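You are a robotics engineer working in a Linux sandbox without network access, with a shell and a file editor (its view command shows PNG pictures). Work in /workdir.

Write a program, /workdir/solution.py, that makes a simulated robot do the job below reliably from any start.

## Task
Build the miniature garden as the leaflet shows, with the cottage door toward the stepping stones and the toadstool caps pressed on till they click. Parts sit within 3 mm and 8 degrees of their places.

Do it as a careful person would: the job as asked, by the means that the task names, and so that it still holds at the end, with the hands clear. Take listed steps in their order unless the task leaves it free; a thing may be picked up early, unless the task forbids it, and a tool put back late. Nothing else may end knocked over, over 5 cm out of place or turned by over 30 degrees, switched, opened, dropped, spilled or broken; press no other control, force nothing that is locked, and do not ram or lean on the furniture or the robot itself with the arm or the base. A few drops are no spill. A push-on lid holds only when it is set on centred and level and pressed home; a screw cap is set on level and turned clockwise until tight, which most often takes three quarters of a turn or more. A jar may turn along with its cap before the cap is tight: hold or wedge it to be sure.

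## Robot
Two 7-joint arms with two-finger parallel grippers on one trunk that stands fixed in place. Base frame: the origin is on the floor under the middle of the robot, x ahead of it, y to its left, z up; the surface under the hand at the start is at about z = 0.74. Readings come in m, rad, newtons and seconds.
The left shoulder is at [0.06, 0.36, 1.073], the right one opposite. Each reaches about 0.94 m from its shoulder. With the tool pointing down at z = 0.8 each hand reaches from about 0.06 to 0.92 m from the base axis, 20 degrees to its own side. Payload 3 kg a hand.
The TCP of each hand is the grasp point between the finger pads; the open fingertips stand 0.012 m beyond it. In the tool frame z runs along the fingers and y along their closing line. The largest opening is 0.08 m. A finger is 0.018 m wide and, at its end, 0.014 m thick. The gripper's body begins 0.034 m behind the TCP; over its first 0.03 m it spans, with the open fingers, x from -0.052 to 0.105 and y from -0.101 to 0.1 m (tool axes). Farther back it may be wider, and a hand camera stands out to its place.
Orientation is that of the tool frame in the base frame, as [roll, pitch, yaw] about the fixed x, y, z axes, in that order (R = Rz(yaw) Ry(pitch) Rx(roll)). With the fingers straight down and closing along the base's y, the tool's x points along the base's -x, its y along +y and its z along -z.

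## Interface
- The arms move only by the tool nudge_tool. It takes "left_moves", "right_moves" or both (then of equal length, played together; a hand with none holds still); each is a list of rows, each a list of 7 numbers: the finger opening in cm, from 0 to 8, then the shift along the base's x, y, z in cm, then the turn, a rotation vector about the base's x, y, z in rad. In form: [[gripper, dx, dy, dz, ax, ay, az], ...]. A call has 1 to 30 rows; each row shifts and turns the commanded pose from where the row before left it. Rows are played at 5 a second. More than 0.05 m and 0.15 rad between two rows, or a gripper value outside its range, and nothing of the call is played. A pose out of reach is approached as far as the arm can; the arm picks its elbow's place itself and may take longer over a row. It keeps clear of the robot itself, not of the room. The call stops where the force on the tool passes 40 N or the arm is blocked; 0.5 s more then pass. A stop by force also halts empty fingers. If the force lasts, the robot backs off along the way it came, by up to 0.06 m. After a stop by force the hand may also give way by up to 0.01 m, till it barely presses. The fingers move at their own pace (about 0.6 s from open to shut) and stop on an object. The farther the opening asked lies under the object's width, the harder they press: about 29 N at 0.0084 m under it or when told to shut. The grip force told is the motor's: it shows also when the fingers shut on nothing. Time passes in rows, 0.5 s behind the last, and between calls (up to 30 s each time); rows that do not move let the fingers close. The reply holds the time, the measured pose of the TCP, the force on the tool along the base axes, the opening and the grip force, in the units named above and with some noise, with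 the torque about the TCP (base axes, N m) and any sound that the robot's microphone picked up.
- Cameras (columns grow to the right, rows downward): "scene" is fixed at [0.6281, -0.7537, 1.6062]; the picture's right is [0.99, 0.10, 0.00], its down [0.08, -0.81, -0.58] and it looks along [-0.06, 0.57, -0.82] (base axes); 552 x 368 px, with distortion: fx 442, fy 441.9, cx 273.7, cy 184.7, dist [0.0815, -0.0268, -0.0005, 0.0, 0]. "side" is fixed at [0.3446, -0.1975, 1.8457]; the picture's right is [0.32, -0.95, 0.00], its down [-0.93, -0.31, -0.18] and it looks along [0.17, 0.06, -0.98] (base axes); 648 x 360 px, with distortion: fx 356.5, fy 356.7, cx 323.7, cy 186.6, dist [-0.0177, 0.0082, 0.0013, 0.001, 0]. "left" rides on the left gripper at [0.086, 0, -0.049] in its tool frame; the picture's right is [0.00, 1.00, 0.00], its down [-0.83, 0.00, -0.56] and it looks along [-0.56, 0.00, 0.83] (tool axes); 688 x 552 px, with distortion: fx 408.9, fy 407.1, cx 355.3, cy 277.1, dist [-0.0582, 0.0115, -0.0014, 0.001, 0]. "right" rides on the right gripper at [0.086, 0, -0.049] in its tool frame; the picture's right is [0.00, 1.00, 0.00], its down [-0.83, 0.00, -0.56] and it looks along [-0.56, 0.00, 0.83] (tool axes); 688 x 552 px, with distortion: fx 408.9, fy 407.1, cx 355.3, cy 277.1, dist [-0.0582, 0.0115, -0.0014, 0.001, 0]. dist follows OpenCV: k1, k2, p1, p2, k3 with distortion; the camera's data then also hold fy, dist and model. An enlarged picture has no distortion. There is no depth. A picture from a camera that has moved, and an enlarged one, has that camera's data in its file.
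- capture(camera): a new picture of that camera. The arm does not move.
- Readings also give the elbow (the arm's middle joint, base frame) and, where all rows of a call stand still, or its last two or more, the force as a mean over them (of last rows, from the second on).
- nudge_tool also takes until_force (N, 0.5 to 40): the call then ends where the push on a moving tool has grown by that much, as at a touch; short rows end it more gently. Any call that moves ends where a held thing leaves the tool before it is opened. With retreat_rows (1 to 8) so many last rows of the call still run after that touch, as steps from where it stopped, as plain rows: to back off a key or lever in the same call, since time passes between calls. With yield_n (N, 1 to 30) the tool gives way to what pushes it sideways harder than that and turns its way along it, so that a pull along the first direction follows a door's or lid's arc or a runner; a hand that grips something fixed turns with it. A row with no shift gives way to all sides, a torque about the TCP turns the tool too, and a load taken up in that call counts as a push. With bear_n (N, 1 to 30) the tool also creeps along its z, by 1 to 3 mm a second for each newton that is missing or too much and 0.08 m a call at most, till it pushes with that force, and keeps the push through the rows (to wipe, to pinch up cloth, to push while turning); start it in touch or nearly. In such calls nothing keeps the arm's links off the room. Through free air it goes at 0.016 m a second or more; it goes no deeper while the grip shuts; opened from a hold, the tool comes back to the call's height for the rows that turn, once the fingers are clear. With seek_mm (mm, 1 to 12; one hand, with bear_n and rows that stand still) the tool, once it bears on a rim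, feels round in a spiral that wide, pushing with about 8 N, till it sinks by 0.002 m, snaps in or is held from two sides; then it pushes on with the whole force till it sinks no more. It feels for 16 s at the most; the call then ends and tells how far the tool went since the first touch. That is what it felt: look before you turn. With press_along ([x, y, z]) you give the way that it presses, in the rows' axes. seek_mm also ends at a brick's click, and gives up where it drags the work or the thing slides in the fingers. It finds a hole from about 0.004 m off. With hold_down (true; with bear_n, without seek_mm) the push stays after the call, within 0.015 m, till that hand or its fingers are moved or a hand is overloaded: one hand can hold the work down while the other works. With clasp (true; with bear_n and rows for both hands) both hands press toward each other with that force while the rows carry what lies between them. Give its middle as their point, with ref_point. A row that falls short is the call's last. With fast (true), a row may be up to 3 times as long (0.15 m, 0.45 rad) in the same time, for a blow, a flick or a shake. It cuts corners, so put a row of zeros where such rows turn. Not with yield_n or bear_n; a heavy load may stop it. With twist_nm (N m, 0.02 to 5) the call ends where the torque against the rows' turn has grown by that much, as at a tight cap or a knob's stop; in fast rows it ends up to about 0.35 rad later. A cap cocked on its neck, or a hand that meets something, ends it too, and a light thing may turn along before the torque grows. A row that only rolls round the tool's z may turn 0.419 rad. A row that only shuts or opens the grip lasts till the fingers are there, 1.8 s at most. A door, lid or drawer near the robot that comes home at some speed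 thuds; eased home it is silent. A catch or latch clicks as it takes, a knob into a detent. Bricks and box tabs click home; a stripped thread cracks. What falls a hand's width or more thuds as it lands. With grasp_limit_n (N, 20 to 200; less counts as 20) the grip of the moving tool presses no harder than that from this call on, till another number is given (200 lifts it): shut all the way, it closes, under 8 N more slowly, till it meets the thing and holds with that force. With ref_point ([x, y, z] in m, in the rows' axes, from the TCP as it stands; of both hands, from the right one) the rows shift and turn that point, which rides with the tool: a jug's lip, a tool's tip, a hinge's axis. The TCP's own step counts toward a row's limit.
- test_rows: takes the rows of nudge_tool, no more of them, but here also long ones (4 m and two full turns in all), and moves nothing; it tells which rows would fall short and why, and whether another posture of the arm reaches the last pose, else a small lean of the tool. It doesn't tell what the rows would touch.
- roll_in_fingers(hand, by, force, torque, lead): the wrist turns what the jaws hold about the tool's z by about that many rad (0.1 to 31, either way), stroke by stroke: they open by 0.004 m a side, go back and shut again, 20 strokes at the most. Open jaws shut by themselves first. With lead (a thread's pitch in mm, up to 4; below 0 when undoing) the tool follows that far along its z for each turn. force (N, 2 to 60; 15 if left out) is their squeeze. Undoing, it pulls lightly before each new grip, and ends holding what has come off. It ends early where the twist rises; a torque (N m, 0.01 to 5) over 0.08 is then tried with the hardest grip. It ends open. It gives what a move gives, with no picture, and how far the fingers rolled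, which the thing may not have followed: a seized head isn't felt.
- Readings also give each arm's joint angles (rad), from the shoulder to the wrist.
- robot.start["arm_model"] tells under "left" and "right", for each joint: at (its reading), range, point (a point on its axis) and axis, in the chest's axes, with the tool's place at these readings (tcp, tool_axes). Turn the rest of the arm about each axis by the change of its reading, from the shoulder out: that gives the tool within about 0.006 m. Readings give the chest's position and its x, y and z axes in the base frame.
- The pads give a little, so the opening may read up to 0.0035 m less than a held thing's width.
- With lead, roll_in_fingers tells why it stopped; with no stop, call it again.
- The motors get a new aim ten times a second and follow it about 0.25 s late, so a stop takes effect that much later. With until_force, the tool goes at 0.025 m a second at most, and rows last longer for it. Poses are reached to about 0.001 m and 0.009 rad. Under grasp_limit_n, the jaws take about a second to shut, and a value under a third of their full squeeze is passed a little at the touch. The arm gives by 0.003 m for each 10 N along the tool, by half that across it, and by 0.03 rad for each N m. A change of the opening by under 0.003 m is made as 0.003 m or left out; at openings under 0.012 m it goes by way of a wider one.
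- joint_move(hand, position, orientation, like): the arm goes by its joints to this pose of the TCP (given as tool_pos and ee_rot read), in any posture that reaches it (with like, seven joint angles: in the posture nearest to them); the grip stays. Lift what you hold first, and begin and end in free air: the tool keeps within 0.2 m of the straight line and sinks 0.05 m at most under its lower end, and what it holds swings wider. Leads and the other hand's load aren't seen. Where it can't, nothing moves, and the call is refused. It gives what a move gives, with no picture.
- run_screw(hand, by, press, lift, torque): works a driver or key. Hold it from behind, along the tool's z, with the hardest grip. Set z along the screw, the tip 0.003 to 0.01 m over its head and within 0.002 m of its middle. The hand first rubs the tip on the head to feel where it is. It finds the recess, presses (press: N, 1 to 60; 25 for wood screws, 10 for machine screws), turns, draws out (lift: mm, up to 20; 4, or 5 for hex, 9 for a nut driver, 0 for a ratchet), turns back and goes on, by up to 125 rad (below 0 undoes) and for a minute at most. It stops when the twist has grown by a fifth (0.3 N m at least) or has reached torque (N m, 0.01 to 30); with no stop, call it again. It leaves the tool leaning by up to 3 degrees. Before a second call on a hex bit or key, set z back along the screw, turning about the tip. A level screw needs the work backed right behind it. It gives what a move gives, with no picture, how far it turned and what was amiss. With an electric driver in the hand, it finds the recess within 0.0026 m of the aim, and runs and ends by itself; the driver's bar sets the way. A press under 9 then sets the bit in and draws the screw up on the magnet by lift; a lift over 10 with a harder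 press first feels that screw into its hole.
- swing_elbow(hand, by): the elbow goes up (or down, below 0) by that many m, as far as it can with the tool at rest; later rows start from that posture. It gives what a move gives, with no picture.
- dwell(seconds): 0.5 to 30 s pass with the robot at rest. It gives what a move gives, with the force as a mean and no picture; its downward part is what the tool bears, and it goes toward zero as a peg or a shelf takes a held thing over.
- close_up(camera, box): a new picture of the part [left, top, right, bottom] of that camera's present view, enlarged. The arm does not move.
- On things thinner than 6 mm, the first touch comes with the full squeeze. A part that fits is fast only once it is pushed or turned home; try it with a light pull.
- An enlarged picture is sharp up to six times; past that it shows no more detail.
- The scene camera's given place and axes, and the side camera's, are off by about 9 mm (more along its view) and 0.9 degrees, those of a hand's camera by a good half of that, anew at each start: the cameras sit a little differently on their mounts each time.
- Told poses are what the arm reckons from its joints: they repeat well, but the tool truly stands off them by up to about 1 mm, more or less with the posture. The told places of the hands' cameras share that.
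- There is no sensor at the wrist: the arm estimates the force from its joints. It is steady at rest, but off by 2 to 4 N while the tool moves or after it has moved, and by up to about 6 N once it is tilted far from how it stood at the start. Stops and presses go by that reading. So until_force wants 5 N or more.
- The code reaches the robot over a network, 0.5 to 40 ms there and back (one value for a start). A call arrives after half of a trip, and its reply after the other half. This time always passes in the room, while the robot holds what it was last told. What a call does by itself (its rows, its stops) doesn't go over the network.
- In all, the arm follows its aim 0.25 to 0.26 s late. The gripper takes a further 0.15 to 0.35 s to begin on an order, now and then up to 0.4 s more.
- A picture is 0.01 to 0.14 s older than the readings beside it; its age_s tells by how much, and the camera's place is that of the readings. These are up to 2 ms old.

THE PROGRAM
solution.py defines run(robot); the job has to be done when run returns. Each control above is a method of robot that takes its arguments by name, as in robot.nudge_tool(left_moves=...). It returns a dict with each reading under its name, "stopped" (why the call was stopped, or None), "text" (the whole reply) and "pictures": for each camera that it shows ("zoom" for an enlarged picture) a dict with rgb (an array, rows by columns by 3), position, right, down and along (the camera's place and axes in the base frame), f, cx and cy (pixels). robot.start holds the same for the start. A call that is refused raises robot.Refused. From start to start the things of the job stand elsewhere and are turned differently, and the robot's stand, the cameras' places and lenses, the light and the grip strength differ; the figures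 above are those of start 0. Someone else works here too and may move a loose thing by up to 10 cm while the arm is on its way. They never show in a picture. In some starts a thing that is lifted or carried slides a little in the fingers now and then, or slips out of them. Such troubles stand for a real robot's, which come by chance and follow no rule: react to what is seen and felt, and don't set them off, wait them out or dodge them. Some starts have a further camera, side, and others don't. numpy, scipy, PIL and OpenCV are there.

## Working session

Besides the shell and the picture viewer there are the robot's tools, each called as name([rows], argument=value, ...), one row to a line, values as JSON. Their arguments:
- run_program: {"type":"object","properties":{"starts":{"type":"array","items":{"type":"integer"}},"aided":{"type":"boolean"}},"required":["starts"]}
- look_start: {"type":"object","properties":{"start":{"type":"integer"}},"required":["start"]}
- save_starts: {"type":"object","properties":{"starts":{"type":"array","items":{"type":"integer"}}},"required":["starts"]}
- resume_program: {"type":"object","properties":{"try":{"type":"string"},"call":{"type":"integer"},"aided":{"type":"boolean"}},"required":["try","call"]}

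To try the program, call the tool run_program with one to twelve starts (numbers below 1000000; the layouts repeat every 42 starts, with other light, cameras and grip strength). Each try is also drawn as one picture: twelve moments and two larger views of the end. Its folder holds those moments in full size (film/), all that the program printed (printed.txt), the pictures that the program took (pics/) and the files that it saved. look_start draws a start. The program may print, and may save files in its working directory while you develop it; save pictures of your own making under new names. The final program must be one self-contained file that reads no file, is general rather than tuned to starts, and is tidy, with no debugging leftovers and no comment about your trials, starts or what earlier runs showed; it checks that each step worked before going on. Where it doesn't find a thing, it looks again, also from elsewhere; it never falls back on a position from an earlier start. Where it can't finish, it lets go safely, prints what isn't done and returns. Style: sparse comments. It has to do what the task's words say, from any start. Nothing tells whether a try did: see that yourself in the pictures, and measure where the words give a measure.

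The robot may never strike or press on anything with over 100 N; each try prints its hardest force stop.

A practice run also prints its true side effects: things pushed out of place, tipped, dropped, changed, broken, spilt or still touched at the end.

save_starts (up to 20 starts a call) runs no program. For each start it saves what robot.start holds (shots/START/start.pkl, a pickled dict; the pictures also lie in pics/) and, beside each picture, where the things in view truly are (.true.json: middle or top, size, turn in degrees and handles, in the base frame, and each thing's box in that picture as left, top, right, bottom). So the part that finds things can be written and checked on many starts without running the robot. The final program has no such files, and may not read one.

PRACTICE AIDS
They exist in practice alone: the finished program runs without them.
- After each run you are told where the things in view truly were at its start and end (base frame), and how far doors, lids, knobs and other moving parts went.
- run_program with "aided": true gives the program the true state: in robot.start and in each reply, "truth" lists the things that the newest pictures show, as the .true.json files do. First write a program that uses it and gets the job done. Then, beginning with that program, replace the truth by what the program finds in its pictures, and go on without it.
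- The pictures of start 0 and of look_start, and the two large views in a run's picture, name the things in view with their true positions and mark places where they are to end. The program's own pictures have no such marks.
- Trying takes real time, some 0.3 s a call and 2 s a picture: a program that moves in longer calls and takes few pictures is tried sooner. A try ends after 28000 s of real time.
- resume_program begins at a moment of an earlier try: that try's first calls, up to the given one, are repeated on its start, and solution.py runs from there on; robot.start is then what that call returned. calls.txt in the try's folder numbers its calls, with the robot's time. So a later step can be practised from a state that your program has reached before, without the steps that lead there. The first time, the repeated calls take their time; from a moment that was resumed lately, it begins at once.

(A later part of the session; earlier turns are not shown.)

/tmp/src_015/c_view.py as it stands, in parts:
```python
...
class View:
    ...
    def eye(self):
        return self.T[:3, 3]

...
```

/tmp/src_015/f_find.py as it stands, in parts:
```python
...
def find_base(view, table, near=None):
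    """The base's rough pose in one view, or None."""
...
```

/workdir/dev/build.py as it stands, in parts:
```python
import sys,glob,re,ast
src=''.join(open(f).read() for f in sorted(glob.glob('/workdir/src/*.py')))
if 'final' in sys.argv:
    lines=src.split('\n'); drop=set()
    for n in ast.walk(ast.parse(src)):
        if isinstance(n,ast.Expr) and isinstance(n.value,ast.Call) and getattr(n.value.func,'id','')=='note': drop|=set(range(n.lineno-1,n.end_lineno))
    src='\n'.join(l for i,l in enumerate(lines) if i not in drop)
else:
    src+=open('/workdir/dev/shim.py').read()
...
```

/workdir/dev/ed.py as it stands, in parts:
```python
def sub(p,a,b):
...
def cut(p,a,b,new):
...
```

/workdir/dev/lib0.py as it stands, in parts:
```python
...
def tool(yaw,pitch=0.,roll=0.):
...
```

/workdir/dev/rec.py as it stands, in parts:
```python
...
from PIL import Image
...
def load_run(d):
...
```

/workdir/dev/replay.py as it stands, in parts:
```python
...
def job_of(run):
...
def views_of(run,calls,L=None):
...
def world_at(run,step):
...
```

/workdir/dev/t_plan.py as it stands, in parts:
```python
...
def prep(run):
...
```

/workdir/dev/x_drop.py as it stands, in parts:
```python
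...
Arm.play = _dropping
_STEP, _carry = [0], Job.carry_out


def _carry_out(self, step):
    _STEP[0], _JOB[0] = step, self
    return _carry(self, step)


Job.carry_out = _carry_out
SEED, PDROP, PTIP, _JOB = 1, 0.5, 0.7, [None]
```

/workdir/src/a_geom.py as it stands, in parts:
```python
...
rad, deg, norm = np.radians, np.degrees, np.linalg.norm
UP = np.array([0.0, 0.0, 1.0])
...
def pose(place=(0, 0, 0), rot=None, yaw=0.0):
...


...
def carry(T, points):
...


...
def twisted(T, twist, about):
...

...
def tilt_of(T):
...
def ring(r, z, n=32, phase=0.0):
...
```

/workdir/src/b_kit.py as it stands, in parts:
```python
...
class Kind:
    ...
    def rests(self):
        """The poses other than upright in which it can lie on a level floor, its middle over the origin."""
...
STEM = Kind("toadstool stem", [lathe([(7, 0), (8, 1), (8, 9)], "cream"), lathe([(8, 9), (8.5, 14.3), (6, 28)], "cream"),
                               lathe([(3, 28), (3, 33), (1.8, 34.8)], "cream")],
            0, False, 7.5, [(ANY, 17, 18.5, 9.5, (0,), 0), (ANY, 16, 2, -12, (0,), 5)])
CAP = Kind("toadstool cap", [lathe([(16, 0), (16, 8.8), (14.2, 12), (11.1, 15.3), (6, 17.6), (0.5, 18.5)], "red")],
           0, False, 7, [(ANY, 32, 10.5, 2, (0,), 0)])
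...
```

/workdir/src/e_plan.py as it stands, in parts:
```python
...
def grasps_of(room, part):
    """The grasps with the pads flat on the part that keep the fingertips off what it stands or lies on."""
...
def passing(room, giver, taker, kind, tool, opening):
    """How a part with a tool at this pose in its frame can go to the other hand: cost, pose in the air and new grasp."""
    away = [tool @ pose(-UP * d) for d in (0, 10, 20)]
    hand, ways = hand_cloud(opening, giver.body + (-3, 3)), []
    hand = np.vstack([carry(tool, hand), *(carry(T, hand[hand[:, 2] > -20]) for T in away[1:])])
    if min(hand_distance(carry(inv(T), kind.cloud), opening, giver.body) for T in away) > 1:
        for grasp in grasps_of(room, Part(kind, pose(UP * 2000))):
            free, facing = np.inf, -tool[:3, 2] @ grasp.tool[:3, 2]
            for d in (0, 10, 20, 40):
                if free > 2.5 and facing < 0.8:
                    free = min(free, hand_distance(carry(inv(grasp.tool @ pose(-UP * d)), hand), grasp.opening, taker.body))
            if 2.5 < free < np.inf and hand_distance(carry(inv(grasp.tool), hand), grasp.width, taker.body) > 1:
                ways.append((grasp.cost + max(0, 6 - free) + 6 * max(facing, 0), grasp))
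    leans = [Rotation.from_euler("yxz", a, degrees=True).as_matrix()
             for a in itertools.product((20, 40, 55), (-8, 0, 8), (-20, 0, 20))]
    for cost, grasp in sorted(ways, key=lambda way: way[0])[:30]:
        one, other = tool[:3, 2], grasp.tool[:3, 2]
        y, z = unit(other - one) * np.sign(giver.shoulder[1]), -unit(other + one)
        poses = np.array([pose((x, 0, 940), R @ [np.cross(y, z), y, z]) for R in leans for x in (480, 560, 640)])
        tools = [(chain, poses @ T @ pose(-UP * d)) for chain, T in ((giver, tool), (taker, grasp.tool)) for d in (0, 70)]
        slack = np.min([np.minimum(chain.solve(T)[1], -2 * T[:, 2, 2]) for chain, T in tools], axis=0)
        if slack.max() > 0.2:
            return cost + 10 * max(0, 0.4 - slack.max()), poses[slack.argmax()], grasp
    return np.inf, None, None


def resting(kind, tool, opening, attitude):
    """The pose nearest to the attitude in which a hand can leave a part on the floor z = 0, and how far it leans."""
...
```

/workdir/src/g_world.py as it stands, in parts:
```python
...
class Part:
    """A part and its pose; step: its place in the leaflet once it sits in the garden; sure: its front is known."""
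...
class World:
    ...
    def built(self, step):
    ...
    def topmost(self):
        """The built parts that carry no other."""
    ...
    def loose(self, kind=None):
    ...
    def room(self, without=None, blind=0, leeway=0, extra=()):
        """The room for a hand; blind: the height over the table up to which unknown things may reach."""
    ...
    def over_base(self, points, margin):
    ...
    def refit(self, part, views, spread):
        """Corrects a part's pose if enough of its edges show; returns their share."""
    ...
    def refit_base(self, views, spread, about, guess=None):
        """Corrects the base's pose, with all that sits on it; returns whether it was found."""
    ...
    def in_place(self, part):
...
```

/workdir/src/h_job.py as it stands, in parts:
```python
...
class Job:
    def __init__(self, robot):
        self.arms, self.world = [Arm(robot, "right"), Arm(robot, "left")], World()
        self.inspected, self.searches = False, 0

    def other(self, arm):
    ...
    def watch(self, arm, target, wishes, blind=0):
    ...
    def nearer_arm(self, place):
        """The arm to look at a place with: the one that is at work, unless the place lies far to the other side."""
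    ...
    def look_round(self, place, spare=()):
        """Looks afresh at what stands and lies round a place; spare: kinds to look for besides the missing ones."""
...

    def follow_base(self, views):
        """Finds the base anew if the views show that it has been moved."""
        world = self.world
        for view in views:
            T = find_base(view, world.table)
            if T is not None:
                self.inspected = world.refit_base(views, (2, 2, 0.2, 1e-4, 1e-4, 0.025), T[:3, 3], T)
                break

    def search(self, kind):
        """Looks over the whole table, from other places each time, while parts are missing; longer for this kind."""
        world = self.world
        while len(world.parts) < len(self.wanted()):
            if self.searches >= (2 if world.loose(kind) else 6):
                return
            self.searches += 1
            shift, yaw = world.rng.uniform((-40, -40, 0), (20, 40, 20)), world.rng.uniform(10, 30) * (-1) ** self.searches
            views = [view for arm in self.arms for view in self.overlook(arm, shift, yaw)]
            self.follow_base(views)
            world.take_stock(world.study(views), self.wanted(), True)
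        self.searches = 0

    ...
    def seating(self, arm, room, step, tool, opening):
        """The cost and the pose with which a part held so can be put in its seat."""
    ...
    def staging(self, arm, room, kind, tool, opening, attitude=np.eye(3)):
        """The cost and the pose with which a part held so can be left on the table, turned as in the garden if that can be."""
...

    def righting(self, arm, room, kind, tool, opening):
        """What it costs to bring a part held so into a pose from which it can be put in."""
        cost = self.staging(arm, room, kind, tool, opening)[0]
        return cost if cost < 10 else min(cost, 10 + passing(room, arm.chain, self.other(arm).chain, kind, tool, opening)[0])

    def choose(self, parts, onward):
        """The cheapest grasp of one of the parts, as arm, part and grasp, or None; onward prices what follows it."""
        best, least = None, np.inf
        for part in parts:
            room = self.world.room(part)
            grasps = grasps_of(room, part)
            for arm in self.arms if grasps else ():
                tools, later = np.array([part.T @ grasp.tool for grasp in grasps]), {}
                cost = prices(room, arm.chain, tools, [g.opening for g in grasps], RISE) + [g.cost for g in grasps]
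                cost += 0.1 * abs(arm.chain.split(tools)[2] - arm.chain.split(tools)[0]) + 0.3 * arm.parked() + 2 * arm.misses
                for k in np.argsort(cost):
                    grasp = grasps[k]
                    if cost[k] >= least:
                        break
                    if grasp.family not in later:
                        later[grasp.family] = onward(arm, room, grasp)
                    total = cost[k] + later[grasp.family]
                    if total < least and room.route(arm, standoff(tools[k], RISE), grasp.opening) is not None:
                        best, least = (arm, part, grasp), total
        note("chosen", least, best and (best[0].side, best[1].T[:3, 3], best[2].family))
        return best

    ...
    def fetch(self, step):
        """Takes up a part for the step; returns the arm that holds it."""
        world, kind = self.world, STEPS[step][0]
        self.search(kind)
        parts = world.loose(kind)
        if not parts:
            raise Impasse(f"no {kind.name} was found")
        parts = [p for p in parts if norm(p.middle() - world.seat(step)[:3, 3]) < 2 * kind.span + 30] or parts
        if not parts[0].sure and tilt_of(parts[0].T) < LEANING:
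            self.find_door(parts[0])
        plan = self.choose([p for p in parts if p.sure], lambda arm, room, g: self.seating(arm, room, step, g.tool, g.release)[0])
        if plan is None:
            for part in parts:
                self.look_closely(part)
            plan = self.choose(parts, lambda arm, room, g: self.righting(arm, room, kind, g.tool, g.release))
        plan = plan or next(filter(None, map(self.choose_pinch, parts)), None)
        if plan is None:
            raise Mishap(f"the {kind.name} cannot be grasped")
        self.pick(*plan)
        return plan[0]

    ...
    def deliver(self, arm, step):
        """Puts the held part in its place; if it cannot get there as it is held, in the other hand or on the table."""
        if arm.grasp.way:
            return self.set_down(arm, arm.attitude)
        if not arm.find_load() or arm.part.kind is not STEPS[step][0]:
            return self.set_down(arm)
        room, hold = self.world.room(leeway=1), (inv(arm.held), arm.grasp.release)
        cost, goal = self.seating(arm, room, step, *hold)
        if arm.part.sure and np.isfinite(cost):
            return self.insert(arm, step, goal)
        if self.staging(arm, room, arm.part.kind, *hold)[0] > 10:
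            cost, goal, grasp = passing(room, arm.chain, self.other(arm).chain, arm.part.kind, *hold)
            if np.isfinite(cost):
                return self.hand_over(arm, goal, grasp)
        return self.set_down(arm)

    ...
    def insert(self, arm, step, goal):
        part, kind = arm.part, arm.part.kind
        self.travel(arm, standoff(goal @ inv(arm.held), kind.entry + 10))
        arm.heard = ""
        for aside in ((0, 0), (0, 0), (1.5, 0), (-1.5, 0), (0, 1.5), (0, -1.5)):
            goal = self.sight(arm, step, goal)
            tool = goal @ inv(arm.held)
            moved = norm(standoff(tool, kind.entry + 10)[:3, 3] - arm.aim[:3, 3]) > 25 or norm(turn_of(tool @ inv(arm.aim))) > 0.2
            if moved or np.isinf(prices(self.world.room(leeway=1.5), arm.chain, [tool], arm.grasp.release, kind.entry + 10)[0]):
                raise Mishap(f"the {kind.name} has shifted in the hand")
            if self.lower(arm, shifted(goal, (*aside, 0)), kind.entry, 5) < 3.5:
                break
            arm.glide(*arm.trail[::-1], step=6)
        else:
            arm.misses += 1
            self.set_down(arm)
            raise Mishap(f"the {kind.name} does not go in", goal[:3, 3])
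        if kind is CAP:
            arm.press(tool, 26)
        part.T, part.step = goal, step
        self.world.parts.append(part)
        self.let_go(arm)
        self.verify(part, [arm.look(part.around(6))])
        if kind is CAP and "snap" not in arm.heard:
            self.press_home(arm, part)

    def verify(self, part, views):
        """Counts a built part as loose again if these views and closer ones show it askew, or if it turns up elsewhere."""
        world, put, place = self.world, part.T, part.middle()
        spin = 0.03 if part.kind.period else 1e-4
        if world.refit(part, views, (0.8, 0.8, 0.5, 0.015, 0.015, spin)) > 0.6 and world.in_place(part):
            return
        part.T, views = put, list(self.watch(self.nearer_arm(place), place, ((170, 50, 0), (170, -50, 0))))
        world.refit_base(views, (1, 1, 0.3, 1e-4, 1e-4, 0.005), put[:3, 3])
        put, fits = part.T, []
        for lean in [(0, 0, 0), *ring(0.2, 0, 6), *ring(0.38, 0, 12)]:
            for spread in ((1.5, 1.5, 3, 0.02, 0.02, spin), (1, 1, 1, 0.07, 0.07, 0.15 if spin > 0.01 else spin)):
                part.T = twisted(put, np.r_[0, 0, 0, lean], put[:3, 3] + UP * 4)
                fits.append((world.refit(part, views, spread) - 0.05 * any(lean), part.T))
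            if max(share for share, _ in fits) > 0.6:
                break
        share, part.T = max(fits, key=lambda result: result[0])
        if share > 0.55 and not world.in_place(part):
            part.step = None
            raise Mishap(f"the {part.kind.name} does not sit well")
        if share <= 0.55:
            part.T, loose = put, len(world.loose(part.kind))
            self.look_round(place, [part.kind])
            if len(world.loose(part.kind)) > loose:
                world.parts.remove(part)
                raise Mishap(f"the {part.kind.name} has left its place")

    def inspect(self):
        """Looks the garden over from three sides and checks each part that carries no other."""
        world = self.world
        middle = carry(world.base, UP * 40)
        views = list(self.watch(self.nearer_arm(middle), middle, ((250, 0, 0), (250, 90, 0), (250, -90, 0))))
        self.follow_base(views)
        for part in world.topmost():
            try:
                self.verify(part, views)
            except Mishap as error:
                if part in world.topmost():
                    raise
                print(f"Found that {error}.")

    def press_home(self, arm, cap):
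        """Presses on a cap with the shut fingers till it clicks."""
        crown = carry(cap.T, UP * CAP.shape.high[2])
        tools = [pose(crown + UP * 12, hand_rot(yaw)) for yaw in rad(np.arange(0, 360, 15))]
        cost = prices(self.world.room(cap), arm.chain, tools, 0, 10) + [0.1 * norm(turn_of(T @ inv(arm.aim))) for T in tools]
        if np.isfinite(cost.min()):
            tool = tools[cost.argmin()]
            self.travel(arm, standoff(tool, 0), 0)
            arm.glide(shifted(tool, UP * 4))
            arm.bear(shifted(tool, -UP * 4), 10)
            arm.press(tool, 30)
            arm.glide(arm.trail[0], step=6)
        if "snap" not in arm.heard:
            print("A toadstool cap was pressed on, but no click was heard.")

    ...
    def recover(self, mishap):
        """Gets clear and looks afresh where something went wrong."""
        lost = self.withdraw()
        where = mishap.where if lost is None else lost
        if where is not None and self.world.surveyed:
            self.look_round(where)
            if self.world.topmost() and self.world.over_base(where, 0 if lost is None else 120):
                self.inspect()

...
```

```bash
cd /workdir/dev && python3 - <<'E'
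from ed import *
cut('h_job.py','    def verify(self, part, views):','    def press_home','''    def verify(self, part, views):
        """Counts a built part as loose again if these views and closer ones show it askew, or if it turns up elsewhere."""
        world, put, place = self.world, part.T, part.middle()
        spin = 1 if part.kind.period else 0.001
        if world.refit(part, views, (0.8, 0.8, 0.5, 0.015, 0.015, 0.03 * spin)) > 0.6 and world.in_place(part):
            return
        part.T, views = put, list(self.watch(self.nearer_arm(place), place, ((170, 50, 0), (170, -50, 0))))
        world.refit_base(views, (1, 1, 0.3, 1e-4, 1e-4, 0.005), put[:3, 3])
        put, fits = part.T, []
        for lean in [(0, 0, 0), *ring(0.2, 0, 6), *ring(0.38, 0, 12)]:
            for spread in ((1.5, 1.5, 3, 0.02, 0.02, 0.03 * spin), (1, 1, 1, 0.07, 0.07, 0.15 * spin)):
                part.T = twisted(put, np.r_[0, 0, 0, lean], put[:3, 3] + UP * 4)
                fits.append((world.refit(part, views, spread) - 0.05 * any(lean), part.T))
            if max(share for share, _ in fits) > 0.6:
                break
        share, part.T = max(fits, key=lambda result: result[0])
        if share <= 0.55:
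            part.T, loose = put, len(world.loose(part.kind))
            self.look_round(place, [part.kind])
            if len(world.loose(part.kind)) > loose:
                print(f"The {part.kind.name} has left its place.")
                world.parts.remove(part)
        elif not world.in_place(part):
            print(f"The {part.kind.name} does not sit well.")
            self.redone[part.step] += 1
            if self.redone[part.step] <= 3:
                part.step = None

    def inspect(self):
        """Looks the garden over from three sides and checks each part that carries no other."""
        world = self.world
        middle = carry(world.base, UP * 40)
        views = list(self.watch(self.nearer_arm(middle), middle, ((250, 0, 0), (250, 90, 0), (250, -90, 0))))
        self.inspected = self.follow_base(views) or world.refit_base(views, (1, 1, 0.3, 1e-4, 1e-4, 0.005), middle)
        for part in world.topmost():
            self.verify(part, views)

''')
cut('h_job.py','    def follow_base(self, views):','    def search','''    def follow_base(self, views):
        """Finds the base anew, in case it has been moved; returns whether the views show enough of it."""
        world = self.world
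        T = next((T for T in (find_base(view, world.table) for view in views) if T is not None), None)
        return T is not None and world.refit_base(views, (2, 2, 0.2, 1e-4, 1e-4, 0.025), T[:3, 3], T)

''')
sub('h_job.py',"self.inspected, self.searches = False, 0","self.inspected, self.searches, self.redone = False, 0, collections.Counter()")
sub('h_job.py',"if self.world.topmost() and self.world.over_base(where, 0 if lost is None else 120):","if self.world.over_base(where, 0 if lost is None else 120):")
sub('h_job.py','''        if kind is CAP and "snap" not in arm.heard:
            self.press_home(arm, part)''','''        if kind is CAP and self.world.built(step) and "snap" not in arm.heard:
            self.press_home(arm, part)''')
E
sed -i 's/_STEP, _carry = \[0\], Job.carry_out/_STEP, _carry = [0], Job.deliver/; s/def _carry_out(self, step):/def _carry_out(self, arm, step):/; s/return _carry(self, step)/return _carry(self, arm, step)/; s/Job.carry_out = _carry_out/Job.deliver = _carry_out/' x_drop.py
cat > t_stem.py <<'E'
from t_plan import *
def note(*w,**k):
    if w[0]=='chosen': LAST[0]=w[1]
LAST=[0]
j,w=prep('012_start3'); w.parts=[]; w.base=pose((520,-300,740)); rng=np.random.default_rng(1)
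kind=STEM
for T in kind.rests():
    for yaw in range(0,360,45):
        p=Part(kind,pose((480,20,740),yaw=rad(yaw))@T); w.parts=[p]; t=time.time()
        plan=j.choose([p],lambda arm,room,g:j.righting(arm,room,kind,g.tool,g.release)); out=''
        if plan:
            a,_,g=plan; room=w.room(p); st=j.staging(a,room,kind,g.tool,g.release)[0]; out=f'{a.side} {g.family[:3]} stage {st:.0f} lean {deg(resting(kind,g.tool,g.release,np.eye(3))[1]):.0f}'
            if st>10:
                c,M,g2=passing(room,a.chain,j.other(a).chain,kind,g.tool,g.release)
                if g2: out+=f' pass {c:.1f} {g2.family[:4]} {(M@g.tool)[:3,2]} {(M@g2.tool)[:3,2]}'
        print(kind.name,deg(tilt_of(T)).round(),yaw,round(LAST[0],1),out,round(time.time()-t),'s',flush=True)
print(deg(kind.tipping))
E
cat > t_ver.py <<'E'
from replay import *
for run,calls in (('015_start5',(497,500)),('015_start14',(660,662))):
    L=load_run(run)[1]
    print([(n,L[n-1][0]) for n in range(calls[0]-2,calls[1]+1)])
    j=job_of(run); w=world_at(run,13); j.world=w; V=views_of(run,range(calls[0]-1,calls[1]+1),L); part=w.built(6)
    def note(*a,**k):
        if a[0]=='refit': print(np.round(a[4],0),round(a[5],2),end=' | ')
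    j.watch=lambda *a:V; j.look_round=lambda *a:None
    t=time.time(); j.verify(part,V); print('\n',part.step,deg(tilt_of(part.T)),time.time()-t)
E
python3 t_ver.py & timeout 500 python3 t_stem.py; wait
```

```text
[(495, 'capture'), (496, 'nudge_tool'), (497, 'nudge_tool'), (498, 'capture'), (499, 'nudge_tool'), (500, 'capture')]
The lamp post does not sit well.

 None 21.77681839388073 1.9789748191833496
[(658, 'capture'), (659, 'nudge_tool'), (660, 'capture'), (661, 'nudge_tool'), (662, 'capture')]
The lamp post does not sit well.

 None 24.50571106303007 12.353795051574707
toadstool stem 88.0 0 0 left (17, 18.5, -45) stage 4 lean 12 98 s
toadstool stem 88.0 45 0 left (17, 18.5, -45) stage 4 lean 12 64 s
toadstool stem 88.0 90 0 right (17, 18.5, 65) stage 4 lean 8 49 s
toadstool stem 88.0 135 0 left (17, 18.5, 65) stage 4 lean 8 47 s
toadstool stem 88.0 180 0 left (17, 18.5, 65) stage 4 lean 8 48 s
toadstool stem 88.0 225 0 left (17, 18.5, 65) stage 4 lean 8 55 s
toadstool stem 88.0 270 0 right (17, 18.5, -45) stage 4 lean 12 102 s
```

```bash
cd /workdir/dev && sed -i 's/for T in kind.rests():/for T in kind.rests()[1:2]:/; s/range(0,360,45)/range(int(sys.argv[1]),360,90)/' t_stem.py && (timeout 560 python3 t_stem.py 0 & timeout 560 python3 t_stem.py 45; wait); python3 - <<'E'
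from replay import *
print([deg(tilt_of(T)).round() for T in STEM.rests()],deg(STEM.tipping))
E
```

```text
toadstool stem 100.0 45 0 left (16, 2, -105) stage 54 lean 92 pass 3.1 (17, 18.5, 20, 0) [-0.4  -0.79 -0.47] [-0.4   0.79 -0.47] 79 s
toadstool stem 100.0 0 0 left (16, 2, -110) stage 54 lean 92 pass 2.8 (17, 18.5, 20, 0) [-0.4  -0.78 -0.48] [-0.4   0.78 -0.48] 126 s
toadstool stem 100.0 135 0 right (16, 2, -105) stage 54 lean 92 pass 3.1 (17, 18.5, 20, 0) [-0.4   0.85 -0.36] [-0.4  -0.72 -0.58] 110 s
toadstool stem 100.0 90 0 left (16, 2, -105) stage 54 lean 92 pass 3.1 (17, 18.5, 20, 0) [-0.4  -0.79 -0.47] [-0.4   0.79 -0.47] 130 s
toadstool stem 100.0 225 0 right (16, 2, -105) stage 54 lean 92 pass 3.1 (17, 18.5, 20, 0) [-0.4   0.85 -0.36] [-0.4  -0.72 -0.58] 110 s
toadstool stem 100.0 180 0 right (16, 2, -105) stage 54 lean 92 pass 3.1 (17, 18.5, 20, 0) [-0.4   0.85 -0.36] [-0.4  -0.72 -0.58] 122 s
toadstool stem 100.0 315 0 right (16, 2, -110) stage 54 lean 92 pass 2.8 (17, 18.5, 20, 0) [-0.4   0.78 -0.48] [-0.4  -0.78 -0.48] 120 s
27.160681580923466
toadstool stem 100.0 270 0 right (16, 2, -110) stage 54 lean 92 pass 2.8 (17, 18.5, 20, 0) [-0.4   0.78 -0.48] [-0.4  -0.78 -0.48] 131 s
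27.160681580923466
[np.float64(88.0), np.float64(100.0), np.float64(180.0)] 27.160681580923466
```

```bash
cd /workdir/dev && python3 - <<'E'
from ed import *
sub('e_plan.py','''        for grasp in grasps_of(room, Part(kind, pose(UP * 2000))):
            free, facing = np.inf, -tool[:3, 2] @ grasp.tool[:3, 2]
''','''        for grasp in sorted(grasps_of(room, Part(kind, pose(UP * 2000))), key=lambda grasp: grasp.cost)[:400]:
            free, facing = np.inf, -tool[:3, 2] @ grasp.tool[:3, 2]
''')
sub('e_plan.py','''                ways.append((grasp.cost + max(0, 6 - free) + 6 * max(facing, 0), grasp))
''','''                ways.append((grasp.cost + max(0, 6 - free) + 6 * max(facing, 0), grasp))
            if len(ways) == 60:
                break
''')
sub('h_job.py','''    def righting(self, arm, room, kind, tool, opening):
        """What it costs to bring a part held so into a pose from which it can be put in."""
        cost = self.staging(arm, room, kind, tool, opening)[0]
        return cost if cost < 10 else min(cost, 10 + passing(room, arm.chain, self.other(arm).chain, kind, tool, opening)[0])
''','''    def righting(self, arm, room, kind, grasp, budget):
        """What it costs to bring a part held so into a pose from which it can be put in."""
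        cost = self.staging(arm, room, kind, grasp.tool, grasp.release)[0]
        if min(cost, budget) < 12:
            return cost
        return min(cost, 10 + passing(room, arm.chain, self.other(arm).chain, kind, grasp.tool, grasp.release)[0])
''')
sub('h_job.py',"later[grasp.family] = onward(arm, room, grasp)","later[grasp.family] = onward(arm, room, grasp, least - cost[k])")
sub('h_job.py','''        plan = self.choose([p for p in parts if p.sure], lambda arm, room, g: self.seating(arm, room, step, g.tool, g.release)[0])
''','''        plan = self.choose([p for p in parts if p.sure],
                           lambda arm, room, grasp, _: self.seating(arm, room, step, grasp.tool, grasp.release)[0])
''')
sub('h_job.py',"lambda arm, room, g: self.righting(arm, room, kind, g.tool, g.release))","lambda arm, room, grasp, budget: self.righting(arm, room, kind, grasp, budget))")
sub('h_job.py',"if self.staging(arm, room, arm.part.kind, *hold)[0] > 10:","if self.staging(arm, room, arm.part.kind, *hold)[0] > 12:")
E
sed -i 's/lambda arm,room,g:j.righting(arm,room,kind,g.tool,g.release)/lambda arm,room,g,b:j.righting(arm,room,kind,g,b)/' t_stem.py t_pass.py; sed -i 's/lambda arm,room,g:/lambda arm,room,g,b:/' t_plan.py; sed -i 's/^LAST=\[0\]/LAST=[0]; import replay; replay.note=note/' t_stem.py t_pass.py
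(timeout 560 python3 t_pass.py 0 & timeout 560 python3 t_pass.py 1; wait)
```

```text
fir trunk 91.0 2.9 left (8, 41, 70) stage 1 4 s
cottage 90.0 5.2 left (48, 30, 85) stage 4 7 s
cottage 90.0 4.4 left (48, 30, 80) stage 3 9 s
cottage 89.0 4.5 right (40, 41, 75) stage 2 5 s
lower fir tier 180.0 18.7 left (52, 10.5, -155) stage inf pass 6.5 (52, 10.5, 30, 0) [-0.33 -0.92 -0.23] [-0.33  0.92 -0.23] 18 s
cottage 89.0 4.9 left (40, 30, 65) stage 3 7 s
cottage 45.0 1.0 right (48, 30, 45) stage 0 1 s
lower fir tier 135.0 18.8 left (52, 10.5, -145) stage 49 pass 6.9 (52, 10.5, -10, 0) [-0.29 -0.94 -0.2 ] [-0.29  0.94 -0.2 ] 17 s
fir top 119.0 20.2 left (38, 10.5, -145) stage 50 pass 7.8 (38, 10.5, -30, 0) [-0.31 -0.92 -0.22] [-0.31  0.92 -0.22] 15 s
lamp post 91.0 3.3 left (13, 46, 75) stage 2 3 s
lamp post 87.0 inf  0 s
cottage 180.0 21.4 left (40, 30, -180) stage 53 pass 11.1 (48, 43, 50, 0) [-0.35 -0.91 -0.24] [-0.35  0.91 -0.24] 31 s
picket fence 98.0 17.7 left (54, 20, -110) stage 56 pass 3.6 (4, 26, 0, 0) [-0.37 -0.82 -0.44] [-0.37  0.82 -0.44] 21 s
cottage roof 141.0 21.4 left (54, 13, -145) stage 51 pass 10.8 (50, 11.5, -30, 0) [-0.31 -0.92 -0.22] [-0.31  0.92 -0.22] 29 s
cottage roof 90.0 7.6 right (50, 11.5, 80) stage 4 4 s
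chimney 87.0 4.9 left (14, 28, 65) stage 3 5 s
chimney 180.0 80.9 right (14, 28, 155) stage 79 6 s
footbridge 90.0 15.5 right (66, 9, 75) stage 4 5 s
footbridge 175.0 30.7 left (66, 9, -135) stage 50 pass 4.8 (26, 21, 0, 0) [-0.31 -0.92 -0.22] [-0.31  0.92 -0.22] 25 s
footbridge 106.0 4.9 right (26, 21, 80) stage 3 3 s
footbridge 90.0 3.5 right (26, 21, 80) stage 3 2 s
picket fence 180.0 23.1 left (54, 20, -135) stage 60 pass 5.0 (4, 19, 0, 0) [-0.31 -0.92 -0.22] [-0.31  0.92 -0.22] 62 s
picket fence 92.0 7.0 right (4, 26, 75) stage 3 15 s
toadstool stem 88.0 6.0 right (17, 18.5, 65) stage 4 18 s
toadstool cap 171.0 18.3 left (32, 10.5, -135) stage 49 pass 4.6 (32, 10.5, 0, 0) [-0.31 -0.92 -0.22] [-0.31  0.92 -0.22] 21 s
toadstool cap 90.0 4.7 right (32, 10.5, 65) stage 2 4 s
toadstool stem 100.0 18.7 right (16, 2, -110) stage 54 pass 2.8 (17, 18.5, 20, 0) [-0.4   0.78 -0.48] [-0.4  -0.78 -0.48] 58 s
```

```bash
cd /workdir && python3 dev/build.py
```

```text
2108 lines
```

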